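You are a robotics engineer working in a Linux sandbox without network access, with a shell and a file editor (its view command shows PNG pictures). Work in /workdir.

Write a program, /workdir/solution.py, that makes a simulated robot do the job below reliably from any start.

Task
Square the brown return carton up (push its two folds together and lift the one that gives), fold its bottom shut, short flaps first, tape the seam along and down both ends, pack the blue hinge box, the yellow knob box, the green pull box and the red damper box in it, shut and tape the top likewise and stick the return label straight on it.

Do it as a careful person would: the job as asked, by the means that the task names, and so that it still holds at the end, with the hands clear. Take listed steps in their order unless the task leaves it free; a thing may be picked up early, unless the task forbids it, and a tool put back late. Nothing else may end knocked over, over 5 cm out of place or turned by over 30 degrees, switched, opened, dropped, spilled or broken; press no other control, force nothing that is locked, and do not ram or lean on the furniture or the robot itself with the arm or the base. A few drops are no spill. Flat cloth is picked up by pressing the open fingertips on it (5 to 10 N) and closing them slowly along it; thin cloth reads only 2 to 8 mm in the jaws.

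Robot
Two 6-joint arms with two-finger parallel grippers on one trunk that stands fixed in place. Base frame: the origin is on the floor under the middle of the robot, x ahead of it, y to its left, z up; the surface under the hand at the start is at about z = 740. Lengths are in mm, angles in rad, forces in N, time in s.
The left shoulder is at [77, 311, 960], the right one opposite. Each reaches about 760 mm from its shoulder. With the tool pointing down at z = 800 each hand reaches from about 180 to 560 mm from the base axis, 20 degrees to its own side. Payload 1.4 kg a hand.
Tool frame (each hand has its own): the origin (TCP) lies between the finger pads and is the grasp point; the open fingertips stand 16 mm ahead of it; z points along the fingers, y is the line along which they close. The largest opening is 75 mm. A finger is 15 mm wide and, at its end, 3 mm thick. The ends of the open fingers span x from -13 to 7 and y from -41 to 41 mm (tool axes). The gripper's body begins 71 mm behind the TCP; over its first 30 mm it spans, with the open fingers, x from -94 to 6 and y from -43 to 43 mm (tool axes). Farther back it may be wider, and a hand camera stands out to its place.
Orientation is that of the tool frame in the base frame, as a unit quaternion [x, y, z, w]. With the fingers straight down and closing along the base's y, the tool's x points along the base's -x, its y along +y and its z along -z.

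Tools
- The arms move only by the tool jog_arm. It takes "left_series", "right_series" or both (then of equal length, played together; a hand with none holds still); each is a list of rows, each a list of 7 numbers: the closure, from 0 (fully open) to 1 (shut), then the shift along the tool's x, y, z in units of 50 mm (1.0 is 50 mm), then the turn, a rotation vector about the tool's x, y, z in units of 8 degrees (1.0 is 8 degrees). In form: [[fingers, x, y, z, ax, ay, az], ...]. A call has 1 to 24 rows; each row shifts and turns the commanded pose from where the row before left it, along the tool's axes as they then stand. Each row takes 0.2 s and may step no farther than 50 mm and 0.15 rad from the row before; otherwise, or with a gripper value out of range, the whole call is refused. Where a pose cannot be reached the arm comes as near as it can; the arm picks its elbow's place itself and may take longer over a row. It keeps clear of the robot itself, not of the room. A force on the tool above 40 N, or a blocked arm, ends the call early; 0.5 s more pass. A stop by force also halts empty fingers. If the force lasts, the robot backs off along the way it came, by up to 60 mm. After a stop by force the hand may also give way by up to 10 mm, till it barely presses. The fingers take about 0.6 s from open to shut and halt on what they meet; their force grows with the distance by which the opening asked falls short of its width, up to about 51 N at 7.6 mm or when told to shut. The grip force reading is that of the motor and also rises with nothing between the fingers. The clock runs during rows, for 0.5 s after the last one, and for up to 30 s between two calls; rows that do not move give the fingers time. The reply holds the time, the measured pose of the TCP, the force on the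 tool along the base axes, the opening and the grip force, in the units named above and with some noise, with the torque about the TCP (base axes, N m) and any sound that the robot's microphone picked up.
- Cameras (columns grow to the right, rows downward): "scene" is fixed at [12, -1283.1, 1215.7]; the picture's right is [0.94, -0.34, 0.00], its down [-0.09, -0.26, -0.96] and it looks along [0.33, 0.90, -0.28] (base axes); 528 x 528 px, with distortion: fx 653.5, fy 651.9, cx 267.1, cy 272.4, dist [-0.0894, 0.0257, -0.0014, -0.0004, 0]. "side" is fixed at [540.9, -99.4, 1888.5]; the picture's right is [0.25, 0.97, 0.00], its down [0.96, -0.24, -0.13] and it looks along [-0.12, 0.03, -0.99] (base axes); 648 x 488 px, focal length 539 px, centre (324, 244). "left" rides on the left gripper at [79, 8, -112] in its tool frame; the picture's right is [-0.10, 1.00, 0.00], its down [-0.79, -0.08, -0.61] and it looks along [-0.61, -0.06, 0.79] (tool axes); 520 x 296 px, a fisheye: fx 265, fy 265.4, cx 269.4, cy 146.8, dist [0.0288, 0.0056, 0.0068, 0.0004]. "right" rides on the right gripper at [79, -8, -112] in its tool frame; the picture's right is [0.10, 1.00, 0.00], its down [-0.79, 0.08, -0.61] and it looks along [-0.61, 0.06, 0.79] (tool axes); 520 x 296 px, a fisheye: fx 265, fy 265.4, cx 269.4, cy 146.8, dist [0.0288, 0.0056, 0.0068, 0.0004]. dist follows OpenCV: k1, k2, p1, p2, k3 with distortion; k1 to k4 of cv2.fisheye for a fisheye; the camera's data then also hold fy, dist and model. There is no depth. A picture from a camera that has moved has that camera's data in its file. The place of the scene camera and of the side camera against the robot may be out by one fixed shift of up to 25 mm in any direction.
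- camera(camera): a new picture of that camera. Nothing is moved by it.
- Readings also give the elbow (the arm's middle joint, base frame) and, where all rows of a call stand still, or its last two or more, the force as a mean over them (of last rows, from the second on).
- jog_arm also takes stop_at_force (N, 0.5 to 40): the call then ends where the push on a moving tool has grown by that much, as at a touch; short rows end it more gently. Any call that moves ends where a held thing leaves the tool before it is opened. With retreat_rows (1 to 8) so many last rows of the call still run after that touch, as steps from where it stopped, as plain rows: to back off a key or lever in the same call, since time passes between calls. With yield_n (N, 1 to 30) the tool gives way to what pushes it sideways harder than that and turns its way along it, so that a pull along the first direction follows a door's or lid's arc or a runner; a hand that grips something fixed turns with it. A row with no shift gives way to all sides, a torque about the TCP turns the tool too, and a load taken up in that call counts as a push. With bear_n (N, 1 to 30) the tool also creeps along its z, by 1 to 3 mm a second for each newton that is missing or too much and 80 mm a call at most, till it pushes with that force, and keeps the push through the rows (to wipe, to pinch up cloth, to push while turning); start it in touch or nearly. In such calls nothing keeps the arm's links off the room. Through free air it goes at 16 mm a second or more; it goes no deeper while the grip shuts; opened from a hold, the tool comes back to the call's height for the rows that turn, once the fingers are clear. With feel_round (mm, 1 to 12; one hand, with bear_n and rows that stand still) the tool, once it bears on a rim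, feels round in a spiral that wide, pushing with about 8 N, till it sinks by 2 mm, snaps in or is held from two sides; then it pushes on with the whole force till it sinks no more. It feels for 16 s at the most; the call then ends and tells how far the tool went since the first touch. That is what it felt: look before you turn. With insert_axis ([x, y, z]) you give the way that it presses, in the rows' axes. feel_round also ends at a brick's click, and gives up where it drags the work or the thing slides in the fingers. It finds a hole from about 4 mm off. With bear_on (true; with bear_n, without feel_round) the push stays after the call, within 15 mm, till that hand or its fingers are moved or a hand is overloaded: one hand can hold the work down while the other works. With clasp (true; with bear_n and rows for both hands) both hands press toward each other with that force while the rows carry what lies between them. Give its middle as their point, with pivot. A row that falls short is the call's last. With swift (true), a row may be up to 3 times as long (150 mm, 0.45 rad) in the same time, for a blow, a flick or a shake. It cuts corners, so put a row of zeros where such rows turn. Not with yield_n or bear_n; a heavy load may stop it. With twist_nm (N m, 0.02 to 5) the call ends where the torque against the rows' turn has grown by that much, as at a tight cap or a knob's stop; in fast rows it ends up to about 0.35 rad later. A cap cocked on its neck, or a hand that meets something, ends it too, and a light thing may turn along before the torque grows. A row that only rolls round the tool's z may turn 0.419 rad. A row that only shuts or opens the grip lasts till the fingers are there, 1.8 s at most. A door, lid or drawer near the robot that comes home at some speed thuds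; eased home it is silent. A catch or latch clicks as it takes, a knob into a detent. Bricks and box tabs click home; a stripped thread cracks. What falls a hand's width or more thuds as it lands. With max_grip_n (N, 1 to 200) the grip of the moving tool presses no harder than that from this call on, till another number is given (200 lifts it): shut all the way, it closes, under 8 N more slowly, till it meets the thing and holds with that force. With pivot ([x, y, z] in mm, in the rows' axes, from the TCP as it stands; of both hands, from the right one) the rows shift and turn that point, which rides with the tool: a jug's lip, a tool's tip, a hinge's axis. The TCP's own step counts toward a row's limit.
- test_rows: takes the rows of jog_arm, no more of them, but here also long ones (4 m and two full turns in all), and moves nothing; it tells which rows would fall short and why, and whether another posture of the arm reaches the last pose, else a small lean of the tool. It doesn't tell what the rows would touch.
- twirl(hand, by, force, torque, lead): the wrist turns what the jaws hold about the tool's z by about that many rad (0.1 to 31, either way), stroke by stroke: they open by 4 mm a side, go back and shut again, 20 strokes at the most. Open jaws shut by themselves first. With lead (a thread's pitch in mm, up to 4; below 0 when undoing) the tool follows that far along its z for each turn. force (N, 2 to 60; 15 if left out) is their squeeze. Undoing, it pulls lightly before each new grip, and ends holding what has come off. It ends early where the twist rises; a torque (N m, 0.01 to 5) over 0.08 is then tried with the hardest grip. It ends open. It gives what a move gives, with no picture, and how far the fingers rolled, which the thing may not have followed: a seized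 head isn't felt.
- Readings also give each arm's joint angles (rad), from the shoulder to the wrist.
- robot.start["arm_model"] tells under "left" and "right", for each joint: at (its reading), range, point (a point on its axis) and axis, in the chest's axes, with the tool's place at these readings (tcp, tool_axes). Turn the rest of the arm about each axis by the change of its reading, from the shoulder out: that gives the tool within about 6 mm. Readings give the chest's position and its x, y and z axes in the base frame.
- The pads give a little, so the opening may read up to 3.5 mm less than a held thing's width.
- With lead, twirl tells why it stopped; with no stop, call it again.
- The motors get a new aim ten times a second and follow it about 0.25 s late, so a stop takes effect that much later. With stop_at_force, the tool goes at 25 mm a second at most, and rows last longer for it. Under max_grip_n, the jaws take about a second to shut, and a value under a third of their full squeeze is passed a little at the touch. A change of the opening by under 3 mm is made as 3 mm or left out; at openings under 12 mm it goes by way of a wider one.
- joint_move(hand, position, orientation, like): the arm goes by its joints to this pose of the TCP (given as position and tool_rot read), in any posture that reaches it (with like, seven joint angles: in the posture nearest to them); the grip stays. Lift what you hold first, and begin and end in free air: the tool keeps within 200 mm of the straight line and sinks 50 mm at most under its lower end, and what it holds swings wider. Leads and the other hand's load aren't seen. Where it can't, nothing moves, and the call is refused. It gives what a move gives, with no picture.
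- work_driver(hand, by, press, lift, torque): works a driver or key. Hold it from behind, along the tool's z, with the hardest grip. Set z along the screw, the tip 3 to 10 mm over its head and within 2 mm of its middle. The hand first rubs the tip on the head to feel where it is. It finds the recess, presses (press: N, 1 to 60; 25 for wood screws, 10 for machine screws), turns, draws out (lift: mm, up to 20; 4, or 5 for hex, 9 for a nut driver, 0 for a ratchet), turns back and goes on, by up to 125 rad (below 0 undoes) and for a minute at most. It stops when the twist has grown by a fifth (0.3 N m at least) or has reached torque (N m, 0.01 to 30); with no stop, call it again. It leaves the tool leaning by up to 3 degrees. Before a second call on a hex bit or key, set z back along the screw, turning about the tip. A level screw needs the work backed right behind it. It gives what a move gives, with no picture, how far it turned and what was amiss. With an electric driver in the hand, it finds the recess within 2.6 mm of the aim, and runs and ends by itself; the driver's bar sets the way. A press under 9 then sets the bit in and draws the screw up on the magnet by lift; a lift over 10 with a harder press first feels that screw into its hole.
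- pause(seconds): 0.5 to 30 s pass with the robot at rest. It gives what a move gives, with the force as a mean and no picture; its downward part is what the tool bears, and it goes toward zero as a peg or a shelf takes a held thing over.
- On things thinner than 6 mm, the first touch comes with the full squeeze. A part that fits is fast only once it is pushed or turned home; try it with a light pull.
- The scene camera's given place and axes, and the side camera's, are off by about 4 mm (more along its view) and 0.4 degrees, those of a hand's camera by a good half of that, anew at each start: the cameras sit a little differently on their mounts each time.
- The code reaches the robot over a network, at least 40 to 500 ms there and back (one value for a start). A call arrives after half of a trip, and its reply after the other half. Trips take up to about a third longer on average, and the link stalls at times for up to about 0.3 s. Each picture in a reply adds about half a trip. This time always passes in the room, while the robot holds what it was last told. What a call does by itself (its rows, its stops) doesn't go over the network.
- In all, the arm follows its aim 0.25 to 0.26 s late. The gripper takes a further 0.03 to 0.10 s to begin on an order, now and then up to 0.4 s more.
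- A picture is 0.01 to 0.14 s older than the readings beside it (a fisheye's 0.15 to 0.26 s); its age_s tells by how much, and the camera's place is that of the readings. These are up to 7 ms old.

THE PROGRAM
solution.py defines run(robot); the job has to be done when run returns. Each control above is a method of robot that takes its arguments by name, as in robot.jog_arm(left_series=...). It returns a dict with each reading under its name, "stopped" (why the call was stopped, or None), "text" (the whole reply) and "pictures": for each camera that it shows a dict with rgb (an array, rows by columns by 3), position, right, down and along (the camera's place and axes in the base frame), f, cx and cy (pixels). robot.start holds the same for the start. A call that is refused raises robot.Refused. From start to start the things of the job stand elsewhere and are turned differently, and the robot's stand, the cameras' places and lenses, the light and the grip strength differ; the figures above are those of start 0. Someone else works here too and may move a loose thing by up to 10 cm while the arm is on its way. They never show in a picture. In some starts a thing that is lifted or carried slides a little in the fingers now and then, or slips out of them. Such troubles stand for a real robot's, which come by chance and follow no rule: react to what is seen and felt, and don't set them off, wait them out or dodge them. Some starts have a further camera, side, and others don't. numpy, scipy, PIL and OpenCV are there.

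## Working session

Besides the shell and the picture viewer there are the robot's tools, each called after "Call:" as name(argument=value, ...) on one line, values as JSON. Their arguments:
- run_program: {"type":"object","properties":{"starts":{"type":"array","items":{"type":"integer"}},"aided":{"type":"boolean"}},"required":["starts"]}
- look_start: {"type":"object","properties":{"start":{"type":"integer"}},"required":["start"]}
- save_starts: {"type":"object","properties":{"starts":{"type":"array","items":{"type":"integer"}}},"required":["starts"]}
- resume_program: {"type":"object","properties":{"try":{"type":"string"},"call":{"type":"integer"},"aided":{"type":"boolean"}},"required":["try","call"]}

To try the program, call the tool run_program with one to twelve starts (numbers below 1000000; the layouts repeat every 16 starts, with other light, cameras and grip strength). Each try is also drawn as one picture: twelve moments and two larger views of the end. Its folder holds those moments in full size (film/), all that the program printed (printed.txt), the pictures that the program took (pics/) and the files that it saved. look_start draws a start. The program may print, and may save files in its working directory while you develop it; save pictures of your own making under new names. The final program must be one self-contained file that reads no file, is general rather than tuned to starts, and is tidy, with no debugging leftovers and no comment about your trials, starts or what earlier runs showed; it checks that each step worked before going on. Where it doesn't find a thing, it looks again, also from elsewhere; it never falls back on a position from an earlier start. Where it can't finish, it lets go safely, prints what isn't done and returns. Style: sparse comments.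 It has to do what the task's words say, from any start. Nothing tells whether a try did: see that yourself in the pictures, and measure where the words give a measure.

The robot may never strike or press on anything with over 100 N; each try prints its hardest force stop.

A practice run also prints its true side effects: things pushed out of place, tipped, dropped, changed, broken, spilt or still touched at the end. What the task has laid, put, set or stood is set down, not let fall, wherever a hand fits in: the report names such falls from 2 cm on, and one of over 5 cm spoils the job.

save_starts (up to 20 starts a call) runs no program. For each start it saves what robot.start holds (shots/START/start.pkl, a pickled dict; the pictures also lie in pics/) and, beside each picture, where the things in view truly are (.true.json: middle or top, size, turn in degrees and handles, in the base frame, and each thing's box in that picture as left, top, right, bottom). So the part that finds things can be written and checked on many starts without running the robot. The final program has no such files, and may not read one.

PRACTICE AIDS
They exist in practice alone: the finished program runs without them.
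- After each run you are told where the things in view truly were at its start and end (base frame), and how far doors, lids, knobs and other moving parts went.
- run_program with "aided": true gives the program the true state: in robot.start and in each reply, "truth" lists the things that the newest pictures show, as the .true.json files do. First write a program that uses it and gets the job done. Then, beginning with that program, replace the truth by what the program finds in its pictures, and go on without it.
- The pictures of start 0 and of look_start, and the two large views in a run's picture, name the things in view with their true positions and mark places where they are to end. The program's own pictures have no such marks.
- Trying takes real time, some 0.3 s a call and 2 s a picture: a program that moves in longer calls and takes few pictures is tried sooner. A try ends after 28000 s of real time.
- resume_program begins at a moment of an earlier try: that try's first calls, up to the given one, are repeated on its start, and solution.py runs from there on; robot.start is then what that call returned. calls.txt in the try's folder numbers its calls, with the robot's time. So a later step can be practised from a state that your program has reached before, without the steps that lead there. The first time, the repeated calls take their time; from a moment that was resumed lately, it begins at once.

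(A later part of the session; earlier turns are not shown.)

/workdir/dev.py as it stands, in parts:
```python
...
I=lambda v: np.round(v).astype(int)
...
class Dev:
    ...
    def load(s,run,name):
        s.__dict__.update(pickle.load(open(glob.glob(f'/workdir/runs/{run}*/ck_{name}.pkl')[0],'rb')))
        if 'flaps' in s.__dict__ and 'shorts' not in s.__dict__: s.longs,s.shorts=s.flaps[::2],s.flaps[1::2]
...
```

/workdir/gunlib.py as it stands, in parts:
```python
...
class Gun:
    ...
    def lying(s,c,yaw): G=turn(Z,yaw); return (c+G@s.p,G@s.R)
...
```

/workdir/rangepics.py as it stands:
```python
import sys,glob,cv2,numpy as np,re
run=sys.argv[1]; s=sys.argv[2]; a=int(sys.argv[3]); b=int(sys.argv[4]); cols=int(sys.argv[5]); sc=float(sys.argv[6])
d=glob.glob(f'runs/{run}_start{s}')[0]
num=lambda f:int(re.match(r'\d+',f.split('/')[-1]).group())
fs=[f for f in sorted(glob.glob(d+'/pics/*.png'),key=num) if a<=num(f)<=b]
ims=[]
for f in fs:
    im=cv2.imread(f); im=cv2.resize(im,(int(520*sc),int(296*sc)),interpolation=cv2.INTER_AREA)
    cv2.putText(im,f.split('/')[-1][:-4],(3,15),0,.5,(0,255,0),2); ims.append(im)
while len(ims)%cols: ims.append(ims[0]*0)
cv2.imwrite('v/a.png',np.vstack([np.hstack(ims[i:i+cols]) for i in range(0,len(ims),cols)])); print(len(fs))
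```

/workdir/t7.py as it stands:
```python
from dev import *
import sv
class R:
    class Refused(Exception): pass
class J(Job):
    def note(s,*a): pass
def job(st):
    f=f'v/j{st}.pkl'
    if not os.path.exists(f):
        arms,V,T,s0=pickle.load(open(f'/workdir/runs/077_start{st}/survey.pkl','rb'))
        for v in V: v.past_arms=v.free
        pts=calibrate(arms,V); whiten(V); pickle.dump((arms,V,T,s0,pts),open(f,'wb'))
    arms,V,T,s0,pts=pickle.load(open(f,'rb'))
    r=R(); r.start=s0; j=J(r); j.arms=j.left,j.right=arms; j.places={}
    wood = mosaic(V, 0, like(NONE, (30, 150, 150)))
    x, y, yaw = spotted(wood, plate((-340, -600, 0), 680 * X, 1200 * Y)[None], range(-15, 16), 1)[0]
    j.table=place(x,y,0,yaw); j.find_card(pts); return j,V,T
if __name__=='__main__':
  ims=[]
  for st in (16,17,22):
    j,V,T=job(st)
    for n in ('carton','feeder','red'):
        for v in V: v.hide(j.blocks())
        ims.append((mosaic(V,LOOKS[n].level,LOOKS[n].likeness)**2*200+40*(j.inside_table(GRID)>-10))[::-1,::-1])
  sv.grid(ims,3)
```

```bash
cd /workdir && cat dev.py aid.py | head -220; cat src/b_arm.py
```

```text
"""Development harness: logging, checkpoints, truth."""
import sys,pickle,os,glob,time,traceback
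sys.path.insert(0,'/workdir')
import prog
from prog import *
np.set_printoptions(precision=1,suppress=True,linewidth=200)
I=lambda v: np.round(v).astype(int)
CAL={12:[-1.1,.14,.6,.95,-1.82,.4, .1,-.1,1.1,1.2,1.3,-4.8]}
STD=[h+'_'+k for h in ('left','right') for k in ('position','tool_rot','wrist_force','torque','opening','gripper_force','joint angles','elbow')]+['stopped','clock','chest position','chest axes','text','pictures','truth','sound']
NAME={'carton':'carton','gun':'red tape gun','feeder':'label feeder','label':'return label','blue':'blue hinge box','yellow':'yellow knob box','green':'green pull box','red':'red damper box'}
def shell_truth(T,h,lying):
    m=(T['carton']['centre']+T['back wall']['centre'])/2; yaw=wrap(T['carton']['yaw']+90,180); c=place(*m[:2],0,yaw)
    if lying: c=Place(c(-(76-(h-101))/2,0,0),c.R)
    end='bottom' if h==LEGS else 'top'; A=[]
    for side in (FAR,LEFT,NEAR,RIGHT):
        dirn=c.R@turn(Z,side)@X
        if lying: A.append(0); continue
        k=max((k for k in T if k.endswith(end+' flap')),key=lambda k:(T[k]['centre']-m)@dirn); A.append(T[k]['now'])
    o=c.local(T['back wall']['centre'])-c.local(T['carton']['centre']); o=o*np.sign(o[2 if lying else 0])
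    return np.r_[c.p[:2],yaw,deg(np.arcsin(np.clip(o[1]/153.5,-1,1))),A]
class Dev:
    n=0; W=place(0,0,0);  quiet=False; clock=0; keep=False
    def say(s,*a):
        with open('log.txt','a') as f: print(*a,file=f)
    def note(s,*a): s.say(f'[{s.n} {s.clock:.0f}s]',*a)
    def call(s,control,**args):
        r=super().call(control,**args); s.n+=1; s.clock=r.get('clock',s.clock); s.take(r)
        if control=='camera' and s.keep:
            c=dict(r['pictures'][args['camera']]); c.update(cam=args['camera'],n=s.n,truth=r.get('truth'))
            pickle.dump(c,open(f'shot_{s.n:04d}_{c["cam"]}.pkl','wb'))
        extra=[f'{k[:70]}: {str(v)[:110]}' for k,v in r.items() if k not in STD and not any(w in k for w in ('allow a turn','taken','mean force','stops so far','stopped in')) and control!='camera']
        if extra or r.get('stopped'): s.note(r.get('stopped') or '',*extra)
        if r.get('stopped') and 'held thing' not in r['stopped'] or 'thud' in str(r.get('heard')):
            for a in s.arms: a.name in str(r.get("stopped")) and s.note("  at",a.name[0],I(deg(a.q)),'p',I(a.pose.p),'told',I(a.told.p),'sent',I(a.sent.p),'F',I(a.force),'o',round(a.opening))
            if s.T: s.tell()
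        return r
    def take(s,r):
        if not hasattr(s,'T'): s.T={}
        for t in r.get('truth') or []:
            t=dict(t)
            for k in ('centre','top','pivot','handles'):
                if k in t: t[k]=s.W(np.array(t[k],float))
            if 'yaw' in t: t['yaw']=round(t['yaw']+s.W.yaw,1)
            s.T[t['name'].replace('brown return ','').replace('carton ','')]=t
    def st(s,tag,*arms):
        for a in arms: s.note(tag,a.name[0],I(a.pose(a.aim.at)),'miss',I(s.miss(a)),I(deg(rotvec(a.aim.R@a.pose.R.T))),'F',I(a.force),'o',round(a.opening))
    def tell(s,*names,cam='scene',tag=''):
        if not s.T: return
        if cam: s.keep=True; s.call('camera',camera=cam); s.keep=False
        c=s.T['carton']; o=f"{tag} carton {I(c['centre'])} yaw {c['yaw']:.0f} tilt {c['tilt']} |"
        for n,t in sorted(s.T.items()):
            if 'now' in t and n!='back wall' and abs(t['now'])>.9: o+=' '+''.join(w[0] for w in n.split()[:2])+' %.0f'%t['now']
        for n in names:
            n=next((k for k in s.T if k.startswith(n+' ') and k.endswith('box')),n)
            if n in s.T: o+=f" | {n} {I(s.T[n]['centre'])} {s.T[n].get('yaw')} {s.T[n].get('tilt')}"
        s.note(o)
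    def save(s,name):
        s.wait(.5); d={k:v for k,v in s.__dict__.items() if k not in ('robot','put_back')}
        pickle.dump(d,open(f'ck_{name}.pkl','wb')); s.note('CHECKPOINT',name)
    def load(s,run,name):
        s.__dict__.update(pickle.load(open(glob.glob(f'/workdir/runs/{run}*/ck_{name}.pkl')[0],'rb')))
        if 'flaps' in s.__dict__ and 'shorts' not in s.__dict__: s.longs,s.shorts=s.flaps[::2],s.flaps[1::2]
    def align(s):
        if not s.T: return
        ns=['carton',*BOXES]; A=np.array([s.places[n].p[:2] for n in ns]); B=np.array([s.T[NAME[n]]['centre'][:2] for n in ns])
        k=norm(A-B,axis=1)<30; A,B=A[k],B[k]
        a,b=A-A.mean(0),B-B.mean(0); th=deg(np.arctan2(np.sum(b[:,0]*a[:,1]-b[:,1]*a[:,0]),np.sum(a*b)))
        s.W=Place(np.r_[A.mean(0),0]-turn(Z,th)@np.r_[B.mean(0),0],turn(Z,th)); T=list(s.T.values()); s.take(dict(truth=T))
        s.note('survey',I(s.W.p),round(th,1),*[f'{n} {s.err(n,s.places[n])} q{q*100:.0f}' for n,q in zip(LOOKS,s.qualities)])
    def err(s,n,spot):
        t=s.T.get(NAME[n])
        return I(np.r_[(spot.p-t['centre'])[:2],wrap(spot.yaw-t['yaw'],180 if n in BOXES else 360)]) if t else ''
    def report(s,name,views,spot,q):
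        s.note('found',name,I(np.r_[spot.p[:2],spot.yaw]),'err',s.err(name.split()[0],spot),f'q{q*100:.0f}'); s.dump(name,views)
    def report_shell(s,views,x,q,h,lying,shorts,longs):
        s.note('shell',I(x),'err',I(x-shell_truth(s.T,h,lying)) if 'back wall' in s.T else '',f'q{q*100:.0f}')
        s.dump('lying' if lying else 'rim',views,height=h,short=shorts[0],long=longs[0],shorts=shorts,longs=longs,x=x,q=q)
    def report_slide(s,name,held,view,x,q):
        t=s.T.get(NAME[name]); hand=view.arm.pose
        s.note('slide',name,I(x),'true',I(held.local(hand.local(t['centre']))) if t else '',f'q{q*100:.0f}'); s.dump('slide_'+name,[view],held=held,hand=hand)
    def report_label(s,views,x,q):
        s.note('label',I(x),'err',s.err('label',place(x[0],x[1],0,x[2])),f'q{q*100:.0f}'); s.dump('label',views,x=x)
    def dump(s,name,views,**k):
        for v in views: v.__dict__.pop('tone',None)
        pickle.dump(dict(views=views,T=s.T,room=s.room,places=s.places,table=s.table,carton=getattr(s,'carton',None),**k),open(f'views_{s.n:04d}_{name.replace(" ","_")}.pkl','wb'))
def guard(job,f):
    try: f(job)
    except Exception: job.note(traceback.format_exc()[-900:])
from dev import *
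STEPS='survey parked square stood short long taped cleared tipped open blue yellow green red short2 long2 taped2 freed gun label rest'.split()
class Aid(Dev,Job):
    def work(s,first='survey',last=None):
        for n,(_,*f) in list(zip(STEPS,s.steps()))[STEPS.index(first):STEPS.index(last)+1 if last else None]:
            s.attempt(*f)
            if n=='survey': s.align()
            s.save(n)
# ---------------------------------------------------------------- the arms

UPPER, FORE, WRIST, CRANK = 264, 252.2, 74.1, rad(13.76)
ROLL_POINT = vec(-44, 0, -166.3)
RANGE = rad(vec([-148, 173], [-88, 118], [2, 175], [-88, 88], [2, 178], [-118, 118]))
STIFFNESS = vec(80, 80, 80, 10, 10, 10)
BACKLASH = rad(vec(.25, .45, .52, .45, .45, .43))
FLEX = rad(vec(0, .04, .04, .33, .6, 0))
TIP = vec(0, 0, 15)
OPENING = 75
HAND, FINGER_ENDS, FINGERS = slice(10, None), slice(10, 16), range(10, 20)
TABLE = 740

Chain = namedtuple('Chain', 'p R points axes')


class Arm:
    def __init__(self, name, reading):
        self.name, self.sign = name, 1 if name == 'left' else -1
        self.base = vec(*reading['chest position']) + vec(60, 300 * self.sign, 0)
        self.lens = vec(79, 8 * self.sign, -112)
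        self.closure, self.adrift, self.pull = 0., False, NONE
        self.tune(np.zeros(21))
        self.hold()
        self.read(reading)
        self.rebase()

    def tune(self, faults):
        self.faults = faults
        self.offset, self.mount, self.optics, tilt, shift = np.split(faults, (6, 12, 16, 18))
        self.seat = Place(self.base + shift, spin(np.r_[tilt, 0]))

    def hold(self, weight=0, centre=NONE, balls=()):
        self.weight, self.centre, self.balls = weight, centre, np.reshape(balls, (-1, 4))
        self.laden = weight > 0

    def read(self, reading):
        key = self.name + '_'
        self.told = Place(vec(*reading[key + 'position']), Rotation.from_quat(reading[key + 'tool_rot']).as_matrix())
        self.told_q = vec(*reading[key + 'joint angles'])[[0, 1, 3, 4, 5, 6]]
        if self.name == 'left':
            self.told_q = self.told_q * vec(-1, 1, 1, 1, -1, -1) + vec(0, 0, 0, 0, np.pi, 0)
        self.opening, self.force = reading[key + 'opening'], vec(*reading[key + 'wrist_force'])

    def rebase(self):
        self.sent, self.aim, self.aim_q, self.play = self.told, Aim(*self.pose), self.q, np.zeros(6)

    def chain(self, q, told=False):
        seat = Place(self.base, np.eye(3)) if told else self.seat
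        q, (ahead, left, up) = np.moveaxis(q, -1, 0)[..., None], seat.R.T
        out, across = np.cos(q[0]) * ahead + np.sin(q[0]) * left, np.cos(q[0]) * left - np.sin(q[0]) * ahead
        upper, fore, wrist = (np.sin(a) * out + np.cos(a) * up for a in (q[1], q[1] + q[2] - CRANK, q[1] + q[2] + q[3]))
        points = np.cumsum([seat.p + 0 * out, 20 * out, UPPER * upper, FORE * fore, WRIST * wrist, 0 * out], 0)
        below = np.cross(across, wrist)
        z, flank = np.sin(q[4]) * wrist + np.cos(q[4]) * across, np.sin(q[4]) * across - np.cos(q[4]) * wrist
        R = np.stack([np.cos(q[5]) * below + np.sin(q[5]) * flank, np.cos(q[5]) * flank - np.sin(q[5]) * below, z], -1)
        axes = np.stack([up + 0 * out, across, across, across, below, z], -2)
        return Chain(points[5] - R @ ROLL_POINT, R, np.moveaxis(points, 0, -2), axes)

    def joints(self, aim):
        w = self.seat.local(aim.tcp + aim.R @ ROLL_POINT)
        q0 = np.arctan2(w[1], w[0])
        c, s = np.cos(q0), np.sin(q0)
        L = vec([c, s, 0], [-s, c, 0], [0, 0, 1]) @ self.seat.R.T @ aim.R
        pitch = np.arctan2(-L[2, 2], L[0, 2])
        out, up = np.hypot(w[0], w[1]) - 20 - WRIST * np.cos(pitch), w[2] + WRIST * np.sin(pitch)
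        d = np.hypot(out, up)
        lift, bend = np.arccos(np.clip([(d ** 2 + UPPER ** 2 - FORE ** 2) / (2 * d * UPPER),
                                        (d ** 2 - UPPER ** 2 - FORE ** 2) / (2 * UPPER * FORE)], -1, 1))
        q1, q2 = np.arctan2(out, up) - lift, bend + CRANK
        below = vec(-np.sin(pitch), 0, -np.cos(pitch)) @ L
        return vec(q0, q1, q2, wrap(pitch + np.pi / 2 - q1 - q2, 2 * np.pi), np.arccos(np.clip(L[1, 2], -1, 1)),
                   np.arctan2(-below[1], below[0]))

    def leeway(self, q):
        """Degrees left to a joint's end, a straight elbow or a locked wrist."""
        q = q - self.offset
        limits = RANGE + rad(vec([0, 0], [0, 0], [20, 0], [0, 0], [6, -6], [0, 0]))
        return deg(np.minimum(q - limits[:, 0], limits[:, 1] - q)).min(-1)

    def reach(self, *aims):
        return min(self.leeway(self.joints(a)) for a in aims)

    def levers(self, chain, point):
        return np.cross(chain.axes, point - chain.points)

    def bearing(self, chain):
        return self.levers(chain, chain.p + chain.R @ self.centre)[:, 2] * self.weight / 1000

    def give(self, chain, aim):
        """How far the joints yield to the load and the aim's force."""
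        levers = self.levers(chain, chain.p + chain.R @ aim.at)
        return (levers @ aim.force / 1000 + chain.axes @ aim.torque + self.bearing(chain)) / STIFFNESS

    def lead(self, aim):
        q = self.joints(aim)
        return q - self.error(q) + self.give(self.chain(q), aim)

    def eased(self):
        """The motors' pose with a long lead shortened by what the joints' friction bears; the arm stays put."""
        q = self.joints(Aim(*self.sent))
        chain = self.chain(q)
        up = self.levers(chain, chain.p)[:, 2]
        lead, soft = self.give(chain, self.aim) @ up, up / STIFFNESS
        if self.weight < GUN_WEIGHT or abs(lead) < 41:
            return self.sent
        return Place(*self.chain(q - 22 * np.sign(lead) * soft / (soft @ up))[:2])

    def row(self, step):
        self.sent = Place(self.sent(step[:3] * 50), self.sent.R @ spin(rad(step[3:] * 8)))
        return [self.closure, *step.tolist()]

    def error(self, q):
        """True joint angles minus the motors' readings."""
        c = self.chain(q)
        links = [((c.points[1] + c.points[2]) / 2, 13.7, 1), ((c.points[2] + c.points[3]) / 2, 9.8, 2),
                 (c.points[4], 4.9, 3), (c.p + c.R @ vec(-45, 0, -100), 8.8, 5)]
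        own = sum(self.levers(c, p)[:, 2] * weight * (np.arange(6) <= last) for p, weight, last in links) / 1000
        return self.offset - FLEX * (own + self.bearing(c))

    @property
    def q(self):
        return self.told_q + self.error(self.told_q)

    @property
    def pose(self):
        told, true = self.chain(self.told_q, True), self.chain(self.q)
        return Place(self.told.p + true.p - told.p, true.R @ told.R.T @ self.told.R)

    def command(self, aim):
        """The motors' pose that brings the soft, slack arm to aim."""
        q = self.joints(aim)
        change = q - self.aim_q
        most = np.maximum(1, np.abs(self.play) - np.abs(change) / rad(3))
        self.play = np.clip(self.play + change / rad(.25), -most, most)
        self.aim, self.aim_q = aim, q
        q = self.lead(aim) + BACKLASH * self.play
        return Place(*self.chain(np.clip(q, RANGE[:, 0] + .005, RANGE[:, 1] - .005), True)[:2])

    def compliance(self, point):
        levers = self.levers(self.chain(self.aim_q), point)
        return levers.T @ (levers / STIFFNESS[:, None]) / 1000

    def tipped(self, aim, angle):
        """The aim with the tool tipped away from the shoulder, which spares the wrist."""
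        return aim._replace(R=turn(turn(Z, heading(aim.point - self.base)) @ Y, -angle) @ aim.R)

    def gaze(self, target, way, R):
        """The aim that has target that far from the camera, in the free part of its picture."""
        return Aim(target, R, self.lens + way * vec(-.45, -.045 * self.sign, .89))

    def body(self, q, closure=None):
        """Centres and radii of balls that cover the arm and what it holds."""
        gap = OPENING / 2 * (1 - (self.closure if closure is None else closure))
        finger = [(0, 2, 10, 6), (-3, 3, -4, 10), (-10, 4, -24, 15), (-8, 6, -52, 15), (-34, 6, -52, 18)]
        hand = [(x, s * min(gap + y, 44 - r), z, r) for x, y, z, r in finger for s in (-1, 1)]
        hand += [(x, y, -92, 22) for x in (-15, -44, -73) for y in (-30, 0, 30)]
        hand += [(-44, 0, -128, 38), (-44, 0, -170, 42), (15, 0, -122, 14), (45, 0, -124, 14), (*self.lens - 9 * Z, 22)]
        hand = np.vstack([hand, self.balls])
        c = self.chain(q)
        shoulder, elbow, wrist = (c.points[..., i, :] for i in (1, 2, 3))
        fore = unit(wrist - elbow)
        top = np.cross(fore, c.axes[..., 1, :])
        links = [(shoulder + t * (elbow - shoulder), r) for t, r in ((.4, 36), (.7, 36), (1, 48))]
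        links += [(elbow + a * fore + b * top, r) for a, b, r in ((10, 55, 48), (80, 40, 40), (135, 28, 32),
                                                                  (190, 15, 36), (FORE, 0, 42))]
        links += [(c.points[..., 4, :] - a * c.axes[..., 4, :], r) for a, r in ((0, 42), (60, 38))]
        centres = c.p[..., None, :] + hand[:, :3] @ np.swapaxes(c.R, -1, -2)
        return np.concatenate([np.stack([p for p, _ in links], -2), centres], -2), np.r_[[r for _, r in links], hand[:, 3]]
```

```bash
cd /workdir && ./lg 133_start111 square long | head -60; ./lg 133_start106 survey square; tail -20 runs/133_start106/log.txt | cut -c1-200
```

```text
== 133_start111
229 pinched r [381 142 913] miss [-5 -4 -6] [0 2 0] F [1 0 0] o 3
254 shell [433 -82 5 0 2 2 2 2] err [0 0 0 0 1 2 2 0] q80
255 CHECKPOINT stood
255 off [0.7 3.1 -0.3]
260 short l [420 0 860] miss [7 -2 1] [-1 -1 0] F [0 -4 3] o 0
260 short r [439 -164 862] miss [1 2 -1] [1 0 0] F [-3 4 6] o 0
261 carton [359 -86 866] yaw -85 tilt 90 | lb 155 lw 89 rb 154 rw 89
265 carton [359 -86 866] yaw -85 tilt 90 | lb 94 lw 89 rb 94 rw 89
285 shell [435 -82 5 0 3 11 1 97] err [-1 -1 0 0 2 -83 1 3] q69
285 AGAIN the result does not hold
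285 off [2.2 3.1 0.2]
290 short l [422 1 861] miss [6 -2 1] [-1 -1 0] F [-2 -6 2] o 0
290 short r [440 -164 862] miss [2 2 -1] [1 -1 0] F [-1 6 8] o 0
291 carton [359 -86 866] yaw -85 tilt 90 | bt 1 lb 154 lw 90 rb 154 rw 90
295 carton [359 -86 866] yaw -85 tilt 90 | bt 1 lb 94 lw 90 rb 94 rw 90
315 shell [435 -81 5 0 1 56 2 5] err [0 -1 0 0 0 -38 2 -89] q73
315 AGAIN the result does not hold
315 off [2.5 3.4 -0.3]
320 short l [423 0 862] miss [6 -1 0] [-1 -1 0] F [2 -6 6] o 0
320 short r [439 -163 862] miss [3 1 -1] [1 -1 0] F [-1 5 5] o 0
321 carton [359 -85 866] yaw -85 tilt 90 | bt 1 lb 154 lw 90 rb 154 rw 90
325 carton [359 -85 866] yaw -85 tilt 90 | bt 1 lb 94 lw 90 rb 94 rw 90
345 shell [436 -81 4 0 3 98 1 97] err [0 -1 -1 0 2 4 1 3] q78
346 CHECKPOINT short
346 off [3. 4.2 -0.7]
354 astride l [496 -9 914] miss [1 0 2] [0 0 0] F [2 -1 0] o 26
354 astride r [346 -43 975] miss [2 1 0] [0 -1 0] F [-2 0 -1] o 0
355 carton [359 -85 867] yaw -85 tilt 90 | bt 1 fb 1 lb 94 lw 88 rb 94 rw 88
374 near l [497 -14 919] miss [0 4 -3] [0 1 0] F [-1 1 -1] o 26
374 near r [425 -74 923] miss [-7 2 -2] [0 1 1] F [1 1 7] o 0
375 carton [367 -100 866] yaw -80 tilt 90 | bb 2 fb 90 ft 3 lb 94 lw 88 rb 94 rw 88
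380 carton [357 -90 866] yaw -85 tilt 90 | bb 70 fb 91 ft 4 lb 97 lw 90 rb 96 rw 90
382 rolled l [475 0 957] miss [3 0 0] [0 0 0] F [-1 0 0] o 23
383 carton [357 -90 866] yaw -85 tilt 90 | bb 34 fb 91 ft 4 lb 97 lw 90 rb 96 rw 90
386 far l [449 -31 920] miss [0 -3 1] [-1 0 -1] F [2 0 11] o 0
386 far r [421 -73 919] miss [-3 1 1] [0 1 0] F [-1 1 15] o 0
387 carton [355 -90 866] yaw -85 tilt 90 | bb 91 fb 91 ft 5 lb 99 lw 90 rb 98 rw 90
391 carton [358 -90 866] yaw -85 tilt 90 | bb 53 fb 54 ft 2 lb 94 lw 89 rb 94 rw 89
411 shell [435 -85 5 -2 56 95 55 94] err [0 0 0 -1 3 1 2 0] q65
== 133_start106
113 park [290. -420. 769.] -80.0
125 found gun [458 -328 0] err [0 2 0] q89
128 found gun hover [458 -332 0] err [0 -2 0] q71
132 gun r [390 -346 761] miss [2 1 1] [0 -1 0] F [0 0 0] o 22
142 CHECKPOINT parked
156 found carton [406 3 -96] err [1 -2 -1] q67
161 drag [398 -71 -96] [435 0 -99] -150 0 0
161 dragged l [464 156 746] miss [-6 -8 3] [-1 1 0] F [-4 0 3] o 0
161 dragged r [419 -136 752] miss [-7 -12 -3] [-3 2 0] F [-3 -3 5] o 0
176 found carton [454 84 -98] err [1 1 0] q68
182 found carton hover [456 88 -98] err [2 4 0] q86
188 pin free 3.6633036264113343
189 ledge 2.6520224156065524
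195 floor 0.7715941828146242 0.5396362284943734
195 under r [319 -154 741] miss [-2 6 1] [1 0 1] F [-3 -4 2] o 74
196 pin 4 0.0
197 pin 24 0.1
198 pin 44 0.1
199 pin 64 0.1
200 pin 84 0.1
201 pin 104 0.1
203 pin 110 -0.1
204 pin 130 -0.1
205 carton [456 86 742] yaw -98 tilt 0 | fb -1 lb 2 lw 135 rb 4 rw 135
228 shell [471 119 -20 0 -3 1 4 3] err [0 1 1 -3 -3 1 4 3] q42
254 shell [469 121 -20 0 -6 3 -5 1] err [-2 3 1 -2 -6 3 -5 1] q38
286 shell [472 120 -20 0 5 4 7 4] err [1 2 1 -2 5 4 7 4] q36
286 TROUBLE the carton is not to be seen ['<lambda>', 'handle', 'square', 'find_carton']
311 shell [472 125 -23 2 -16 11 5 -7] err [1 7 -2 0 -16 11 5 -7] q42
337 shell [478 118 -22 -1 -9 2 1 1] err [7 0 -1 -4 -9 2 1 1] q38
369 shell [454 163 -43 1 -9 1 -7 -2] err [0 11 -4 -1 -9 1 -7 -2] q27
369 23, in square
prog.Trouble: the carton is not to be seen
During handling of the above exception, another exception occurred:
Traceback (most recent call last):
prog.Trouble: the carton is not to be seen

During handling of the above exception, another exception occurred:

Traceback (most recent call last):
  File "/workdir/dev.py", line 87, in guard
    try: f(job)
         ~^^^^^
  File "solution.py", line 3, in main
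    def main(b): b.take(b.robot.start); b.work()
                                        ~~~~~~^^
  File "/workdir/aid.py", line 6, in work
    s.attempt(*f)
    ~~~~~~~~~^^^^
  File "/workdir/prog.py", line 2263, in attempt
    self.find_carton(self.stance)
    ~~~~~~~~~~~~~~~~^^^^^^^^^^^^^
  File "/workdir/prog.py", line 1186, in find_carton
    raise Trouble('the carton is not to be seen')
prog.Trouble: the carton is not to be seen
```

View /workdir/runs/133_start106/film.png

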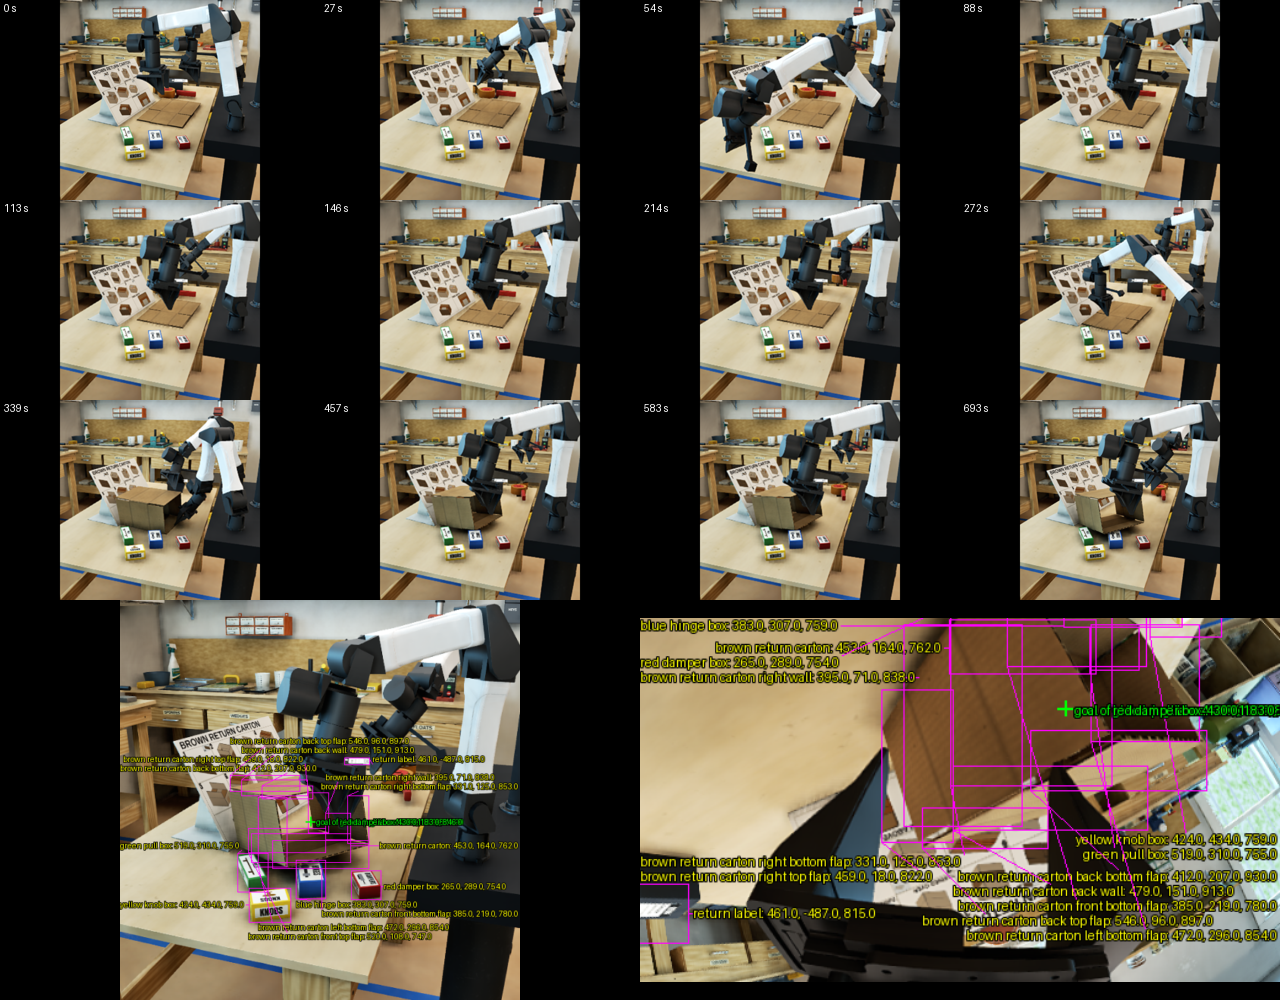

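```bash
cd /workdir && ls runs/133_start106/film runs/133_start106/*.pkl; sed -n 203,232p runs/133_start106/calls.txt | cut -c1-160; python3 - <<'E'
import cv2,numpy as np,glob,pickle
fs=sorted(glob.glob('runs/133_start106/film/*'))[8:12]
ims=[cv2.resize(cv2.imread(f)[170:470,40:420],None,fx=1.6,fy=1.6) for f in fs]
cv2.imwrite('v/a.png',np.vstack([np.hstack(ims[:2]),np.hstack(ims[2:])]))
import sys; sys.path.insert(0,'.')
from dev import *
for f in sorted(glob.glob('runs/133_start106/views_0*lying.pkl')):
    d=pickle.load(open(f,'rb')); print(f)
    for k in ('carton','green pull box','blue hinge box','front bottom flap','front top flap','left top flap'):
        t=d['T'].get(k); print('  ',k,I(t['centre']),t.get('yaw'),t.get('tilt'),t.get('now'))
print([ (I(b[0].p),I(b[1])) for b in d['room']['card']], d['T'].keys())
E
```

```text
runs/133_start106/ck_parked.pkl
runs/133_start106/ck_survey.pkl
runs/133_start106/shot_0205_scene.pkl
runs/133_start106/views_0112_survey.pkl
runs/133_start106/views_0125_gun.pkl
runs/133_start106/views_0128_gun_hover.pkl
runs/133_start106/views_0156_carton.pkl
runs/133_start106/views_0176_carton.pkl
runs/133_start106/views_0182_carton_hover.pkl
runs/133_start106/views_0228_lying.pkl
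runs/133_start106/views_0254_lying.pkl
runs/133_start106/views_0286_lying.pkl
runs/133_start106/views_0311_lying.pkl
runs/133_start106/views_0337_lying.pkl
runs/133_start106/views_0369_lying.pkl

runs/133_start106/film:
00_0s.png
01_27s.png
02_54s.png
03_88s.png
04_113s.png
05_146s.png
06_214s.png
07_272s.png
08_339s.png
09_457s.png
10_583s.png
11_693s.png
203 343.1 s jog_arm
204 344.6 s jog_arm
205 344.7 s camera
206 365.4 s pause
207 369.5 s jog_arm
208 371.8 s jog_arm
209 374.4 s jog_arm
210 377.2 s jog_arm
211 378.3 s pause
212 378.5 s camera
213 381.2 s jog_arm
214 382.3 s pause
215 382.5 s camera
216 383.8 s jog_arm
217 385.0 s pause
218 385.1 s camera
219 388.1 s jog_arm
220 391.2 s jog_arm
221 392.4 s pause
222 392.5 s camera
223 395.9 s jog_arm
224 397.0 s pause
225 397.1 s camera
226 398.5 s jog_arm
227 399.6 s pause
228 399.8 s camera
229 411.3 s jog_arm
230 413.8 s jog_arm
231 414.9 s pause
232 415.1 s camera
runs/133_start106/views_0228_lying.pkl
   carton [458 120 760] -111.1 10 None
   green pull box [506 300 755] 123.9 0 None
   blue hinge box [372 302 759] 112.9 0 None
   front bottom flap [377 151 776] None None 1.3
   front top flap [544  72 742] None None 0.0
   left top flap [589 193 821] None None 0.0
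runs/133_start106/views_0254_lying.pkl
   carton [458 120 760] -111.1 10 None
   green pull box [506 300 755] 123.9 0 None
   blue hinge box [372 302 759] 112.9 0 None
   front bottom flap [377 151 776] None None 1.3
   front top flap [544  72 742] None None 0.0
   left top flap [589 193 821] None None 0.0
runs/133_start106/views_0286_lying.pkl
   carton [458 120 760] -111.1 10 None
   green pull box [506 300 755] 123.9 0 None
   blue hinge box [372 302 759] 112.9 0 None
   front bottom flap [377 151 776] None None 1.3
   front top flap [540  89 747] None None 2.3
   left top flap [589 193 821] None None 0.0
runs/133_start106/views_0311_lying.pkl
   carton [458 120 760] -111.1 10 None
   green pull box [506 300 755] 123.9 0 None
   blue hinge box [372 302 759] 112.9 0 None
   front bottom flap [377 151 776] None None 1.3
   front top flap [540  89 747] None None 2.3
   left top flap [589 193 821] None None 0.0
runs/133_start106/views_0337_lying.pkl
   carton [458 120 760] -111.1 10 None
   green pull box [506 300 755] 123.9 0 None
   blue hinge box [372 302 759] 112.9 0 None
   front bottom flap [377 151 776] None None 1.3
   front top flap [540  89 747] None None 2.3
   left top flap [589 193 821] None None 0.0
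runs/133_start106/views_0369_lying.pkl
   carton [442 159 762] -129.1 11 None
   green pull box [508 305 755] 126.9 0 None
   blue hinge box [372 302 759] 112.9 0 None
   front bottom flap [374 214 780] None None 1.4
   front top flap [509 103 747] None None 2.1
   left top flap [589 193 821] None None 0.0
[(array([705, -11, 828]), array([177, 224,  76]))] dict_keys(['carton', 'blue hinge box', 'inside', 'yellow knob box', 'green pull box', 'red damper box', 'return label', 'back bottom flap', 'front bottom flap', 'left bottom flap', 'back wall', 'left wall', 'back top flap', 'front top flap', 'left top flap', 'red tape gun', 'label feeder', 'leaflet', 'right bottom flap', 'right top flap', 'right wall'])
```

View /workdir/v/a.png

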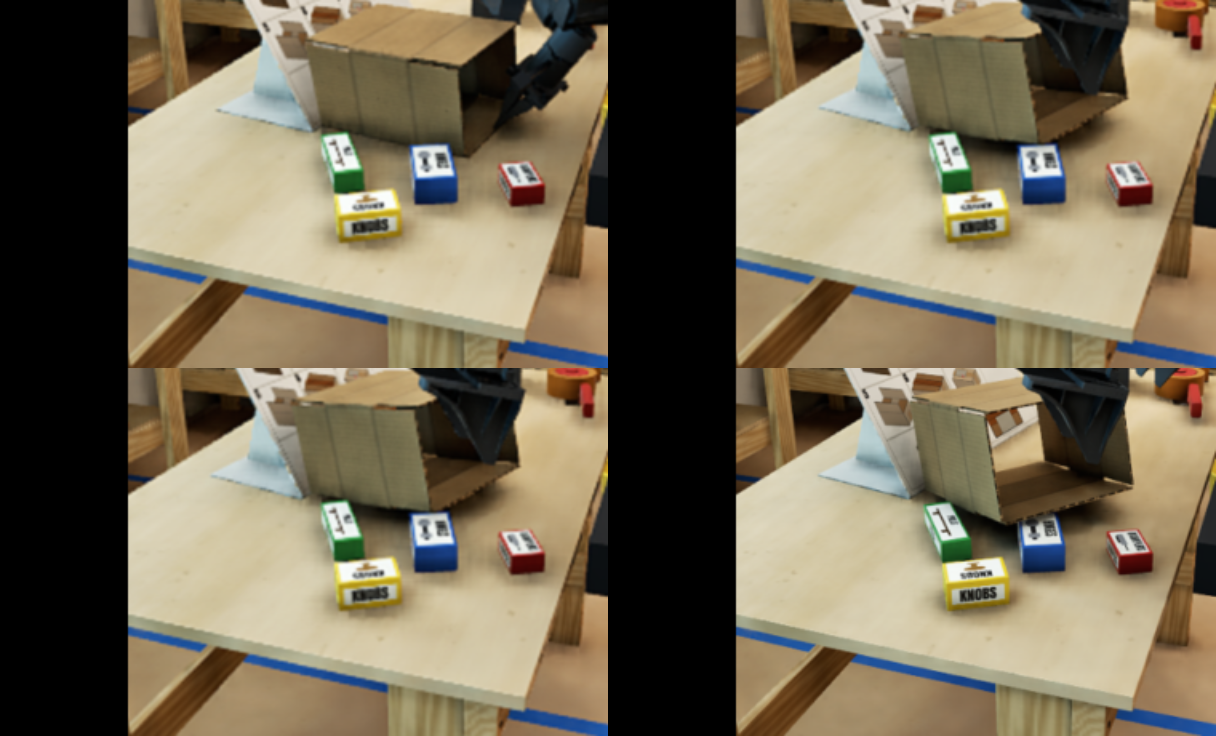

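```bash
cd /workdir && python3 rangepics.py 133 106 204 228 3 .8; python3 - <<'E'
import sys; sys.path.insert(0,'.')
from dev import *
d=pickle.load(open('runs/133_start106/views_0228_lying.pkl','rb'))
for v in d['views']: print(v.arm.name if hasattr(v,'arm') else '', I(v.eye.p), I(100*v.eye.R[:,2]))
E
cat t41.py; cat mock.py | head -80
```

```text
4
left [ 315  376 1094] [ 35 -79 -50]
left [ 161  147 1122] [ 81 -10 -58]
left [ 200   43 1096] [ 77  19 -60]
right [ 212 -102 1134] [ 68  45 -58]
right [ 363 -194 1178] [ 10  73 -68]
right [ 358  -62 1151] [ 13  54 -83]
from aid import *
import t7
class B(Aid):
    def __init__(s,f):
        s.__dict__.update(pickle.load(open(f,'rb'))); s.T={}
    def note(s,*a): pass
def goal_of(b,height):
    def rate(spot, yaws=(-1.5, 1.5)):
        tops = [place(*spot(0, 0, height + CARD), spot.yaw + yaw) for yaw in yaws]
        return b.ease(b.right, [TAPING.rolling(top, END + 5, z, 5) for top in tops for z in (0, -LEG)], 1, ['carton'])
    spots = [place(*(b.tape_spot.p + (x, y, 0)), b.tape_spot.yaw + yaw) for y, x, yaw in product((0, -8), (4, 10, 16, 22), (1, 2, 3))]
    g=choose(spots, rate, 9, -np.inf, 'to tape'); return g,rate
def why(b,arm,aims,closure,skip,partner):
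    q=np.array([arm.joints(a) for a in aims]); names=[k for k,bl in b.room.items() if k not in skip for _ in bl]+['shoulder']+['other']*len(partner)
    g=b.gaps(arm,q,closure,skip,partner); i=np.unravel_index(g.argmin(),g.shape)
    return f'lee {2*arm.leeway(q).min():.0f} gap {g.min():.0f} {names[i[2]]}:{i[1]}'
if __name__=='__main__':
  for f in sorted(glob.glob('runs/1[012]*/ck_long2.pkl')):
    if int(f[5:8])<107: continue
    b=B(f); h=BASE; g,rate=goal_of(b,h); b.room.pop('gun',None); b.right.hold(*TAPING.load); b.right.closure=1
    top=Place(g(0,0,h+CARD),g.R)
    way=lambda st:[TAPING.rolling(top, END, z, st) for z in (-20, -LEG)]
    low=choose(range(0, 26, 5), lambda st: b.ease(b.right, way(st), skip=['carton']), 3, -80, 'to end the tape')
    holds = [Aim(top(18, y, 0), down(yaw, 32, -12), vec(3, 2, 16)) for y, yaw in product((10, -10), (-20, -5))]
    E=[b.ease(b.left,[a,a.by(30*Z)],1,['carton'],way(low)) for a in holds]; a=holds[int(np.argmax(E))]
    print(f[5:17],I(g.p[:2]),round(g.yaw),'rate',round(rate(g)),'low',low,why(b,b.right,way(low),1,['carton'],()),'| hold',I(E),why(b,b.left,[a,a.by(30*Z)],1,['carton'],way(low)), I(deg(b.right.offset)))
"""Kinematic stand-in: runs the job on believed places, reports reach and collision trouble."""
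from aid import *
import inspect,t7
class Mock(Aid):
    t=0; verbose=1
    def __init__(s,lay):
        r=t7.R(); r.start=pickle.load(open('shots/0/start.pkl','rb')); super().__init__(r); s.bad=[]
        fs=[f for f in sorted(glob.glob('runs/*/ck_survey.pkl')) if int(f.split('start')[1].split('/')[0])%16==lay]; f=f'v/ck{lay}.pkl'
        if not fs and not os.path.exists(f):
            arms,V,T,s0=pickle.load(open(f'runs/077_start{lay+16}/survey.pkl','rb'))
            for v in V: v.past_arms=v.free
            s.arms=s.left,s.right=arms; s.room['unseen']=[]; s.take_stock(V); pickle.dump({k:v for k,v in s.__dict__.items() if k!='robot'},open(f,'wb'))
        s.__dict__.update(pickle.load(open(fs[-1] if fs else f,'rb'))); s.T={}
    def note(s,*a):
        if s.verbose>1 or a[0] in os.environ.get('N','').split(','): print('  ',*a)
    def st(s,*a,**k): pass
    tell=save=dump=look=st
    def check_stayed(s,n,*a): return s.places[n]
    def hub(s): return np.ones(3,bool)
    def seize_gun(s,*g): s.right.opening=22; return super().seize_gun(*g)
    def call(s,c,**a): s.t+=a.get('seconds',.3); return {}
    def flag(s,m):
        fr=[f for f in inspect.stack() if f.function not in ('flag','play','move','go','follow','grip','settle','roll','press','travel','route','rest')][0]
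        m=f'{fr.function}:{fr.lineno} {m}'
        if m not in s.bad[-3:]: s.bad.append(m); s.verbose and print('  ',m)
    def play(s,paths,**o):
        n=max(map(len,paths.values())); s.t+=.2*n+.8*(n//24+1); worst={}
        for i in range(n):
            for arm,p in paths.items():
                a=arm.aim=p[min(i,len(p)-1)]; arm.aim_q=q=arm.joints(a); arm.told_q=q-arm.error(q); arm.told=Place(*arm.chain(arm.told_q,True)[:2]); arm.sent=arm.told
            for arm in paths:
                q=arm.aim_q; names=[k for k,b in s.room.items() for _ in b]+['shoulder','other']; g=s.gaps(arm,q); g[FINGER_ENDS]+=8
                if len(arm.balls): g[-len(arm.balls):,names.index('table')]+=40
                vals={'reach':(arm.leeway(q)-1,I(deg(q)))}
                for k in set(names)-{'carton','work',*([s.busy] if hasattr(s,'busy') else [])}: c=g[:,[n_==k for n_ in names]]; vals[k]=(c.min()-{'robot':4,'other':15}.get(k,0),c.min(1).argmin())
                for k,v in vals.items():
                    if v[0]<worst.get((arm.name,k),(-.5,))[0]: worst[arm.name,k]=v
        if worst: s.flag(' '.join(f'{a[0]}/{k} {v[0]:.0f} {v[1]}' for (a,k),v in worst.items()))
    def route(s,arm,goal,skip):
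        names=[k for k,b in s.room.items() if k not in skip for _ in b]+['shoulder','other']
        g=s.gaps(arm,np.array([arm.q,goal]),skip=skip)
        for e in (0,1):
            for j,k in enumerate(names):
                if g[e,:,j].min()<float(os.environ.get("G",0)): s.flag(f'travel {arm.name} {("starts","ends")[e]} in {k} {g[e,:,j].min():.0f} ball {g[e,:,j].argmin()}')
        return super().route(arm,goal,skip)
    def find(s,n,*arms): s.busy=n; s.rest(*arms); return s.places[n]
    lift_wall=lambda s,f,A,force: s.go(s.right,*[s.lifter(f,a,force=force) for a in A],step=8)
    def find_carton(s,st,*o):
        s.rest(*s.arms); s.shear=0; s.stance=st; s.longs,s.shorts=vec(*[st.longs[0]]*2),vec(*[st.shorts[0]]*2); s.views=[]
        s.carton_lies(s.carton,st.height) if st.lying else s.carton_stands(s.carton,st.height,FLAP*cos(min(st.longs[0],st.shorts[0]))+4)
    def tape_shown(s,h): return 1
    box_inside=lambda s,*a: True
    def box_slide(s,name,*a):
        done=s.__dict__.setdefault('slid',set())
        if name in done: return 0
        done.add(name); return s.random.choice([-1,1])*s.random.uniform(.25,.49)*BOXES[name][0]
    def attempt(s,f,d=None): f()
    def pin_flat(s,*f):
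        with suppress(Miss): super().pin_flat(*f)
    def find_label(s,v,spot,droop=0): return spot
    def pinch_flap(s,*a):
        r=super().pinch_flap(*a); r[0].opening=3; return r
    def take_box(s,n,*a): s.left.opening=BOXES[n][1]; return super().take_box(n,*a)
    def rake(s,n,b):
        super().rake(n,b); s.enter(n,Place(s.left.aim.point*(1,1,0)+b.p*Z-40*unit((b.p-s.left.base)*(1,1,0)),b.R))
if __name__=='__main__':
    for lay in map(int,sys.argv[3:]):
        print('layout',lay); m=Mock(lay); m.verbose=int(os.environ.get('V',1))
        try: m.work(sys.argv[1],sys.argv[2])
        except Trouble as e: print('   TROUBLE',e,[f.name for f in traceback.extract_tb(sys.exc_info()[2])][2:5])
```

View /workdir/v/a.png

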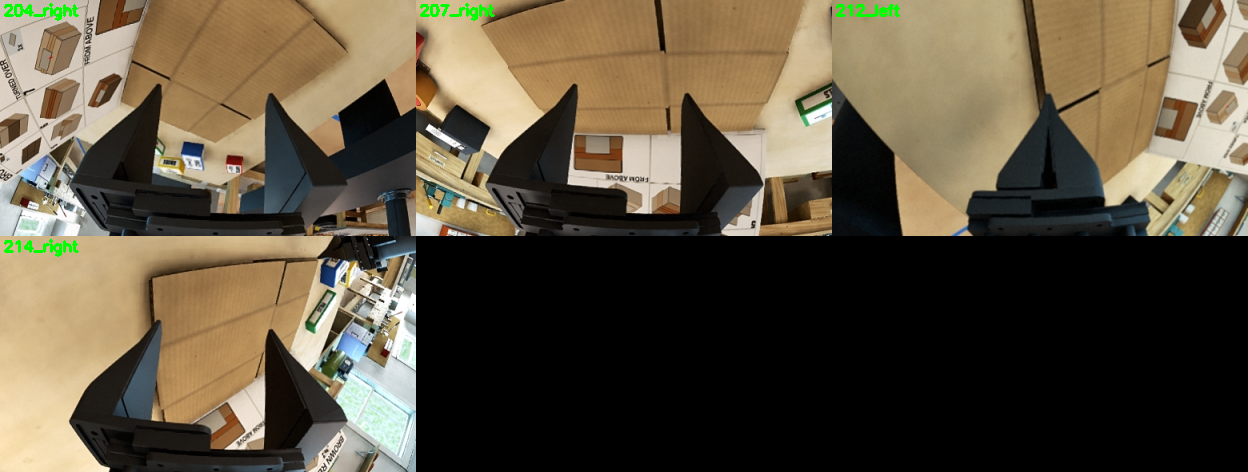

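```bash
cd /workdir && python3 - <<'E'
import sys; sys.path.insert(0,'.')
from dev import *
d=pickle.load(open('runs/133_start106/views_0228_lying.pkl','rb'))
ims=[cv2.resize(v.rgb[::-1,::-1,::-1].copy(),None,fx=.8,fy=.8) for v in d['views']]
cv2.imwrite('v/a.png',np.vstack([np.hstack(ims[:3]),np.hstack(ims[3:])]))
print([(I(b[0].p),round(b[0].yaw),I(b[1])) for b in d['room']['carton']])
E
sed -n 1,60p src/d_sight.py; ls runs/133_start106/pics | sort -n | sed -n '/^22[0-9]_/,/^26/p' | grep png | head -30
```

```text
[(array([458,  84, 819]), -8, array([126, 114,  78]))]


# ---------------------------------------------------------------- the hand cameras

TONES = vec([1 / 3, 1, 0], [1 / 3, -1, 1], [1 / 3, 0, -1])
FINGER = vec((9, -3, 20), (9, 6, 20), (-12, -3, 20), (9, -3, -75), (9, 29, -55), (9, 27, -78), (-45, -3, -40), (-45, 27, -60))
RACK = vec(*product((-25, 14), (-42, 0, 42), (-72, -105)))


class View:
    """A hand camera's picture; the arm's calibration tells where it was taken from."""

    def __init__(self, arm, other, picture):
        self.arm, self.rgb, self.cast = arm, picture['rgb'], NONE
        self.focal, self.centre = vec(picture['f'], picture['fy']), vec(picture['cx'], picture['cy'])
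        angles = np.linspace(0, 1.4, 300)
        self.fisheye = angles, angles * (1 + angles[:, None] ** vec(2, 4, 6, 8) @ picture['dist'])
        axes = Rotation.from_matrix(np.c_[picture['right'], picture['down'], picture['along']]).as_matrix()
        self.mount = Place(arm.told.local(picture['position']), arm.told.R.T @ axes)
        chain, tool = arm.chain(arm.q), arm.pose
        self.q, self.slack = arm.q - arm.offset, (tool.p - chain.p, chain.R.T @ tool.R)
        self.locate()
        self.free = self.past_arms = np.ones(self.rgb.shape[:2], np.uint8)
        for body in (arm, other):
            balls = zip(*body.body(body.q, 1 - body.opening / OPENING))
            for ball, radius in (pair for i, pair in enumerate(balls) if body is other or i not in FINGERS):
                way = norm(ball - self.eye.p)
                if way > radius + 8 and self.eye.local(ball)[2] > .2 * way:
                    cv2.circle(self.free, self.project(ball).astype(int).tolist(),
                               int(1.1 * self.focal[0] * np.arcsin(radius / way)), 0, -1)
        for part in (RACK, *[(FINGER + arm.opening / 2 * Y) * (1, side, 1) for side in (-1, 1)]):
            cv2.fillConvexPoly(self.free, cv2.convexHull(self.project(tool(part)).astype(np.int32)), 0)

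    def locate(self):
        p, R = self.arm.chain(self.q + self.arm.offset)[:2]
        tool = Place(p + self.slack[0], R @ self.slack[1])
        self.eye = Place(tool(self.mount.p + self.arm.mount[:3]), tool.R @ spin(self.arm.mount[3:]) @ self.mount.R)

    def hide(self, blocks):
        self.free = self.past_arms.copy()
        for middle, half in blocks:
            points = middle(RIMS @ solid(-half, half)).reshape(-1, 3)
            points = points[unit(self.eye.local(points))[:, 2] > .2]
            if len(points):
                cv2.fillConvexPoly(self.free, cv2.convexHull(self.project(points).astype(np.int32)), 0)

    @cached_property
    def tone(self):
        """Logarithms of brightness, red over green and green over blue."""
        return (np.log(cv2.GaussianBlur(self.rgb + np.float32(12), (0, 0), .6)) @ TONES).astype(np.float32)

    def sample(self, image, pixels):
        """The image's values at the pixels, and whether these are in plain view."""
        pixels = pixels.astype(np.float32)
        return cv2.remap(image, pixels, None, cv2.INTER_LINEAR), cv2.remap(self.free, pixels, None, cv2.INTER_NEAREST) > 0

    def sees(self, point):
        return self.sample(self.free, self.project(point)[None, None])[1].item()

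    def bent(self):
```

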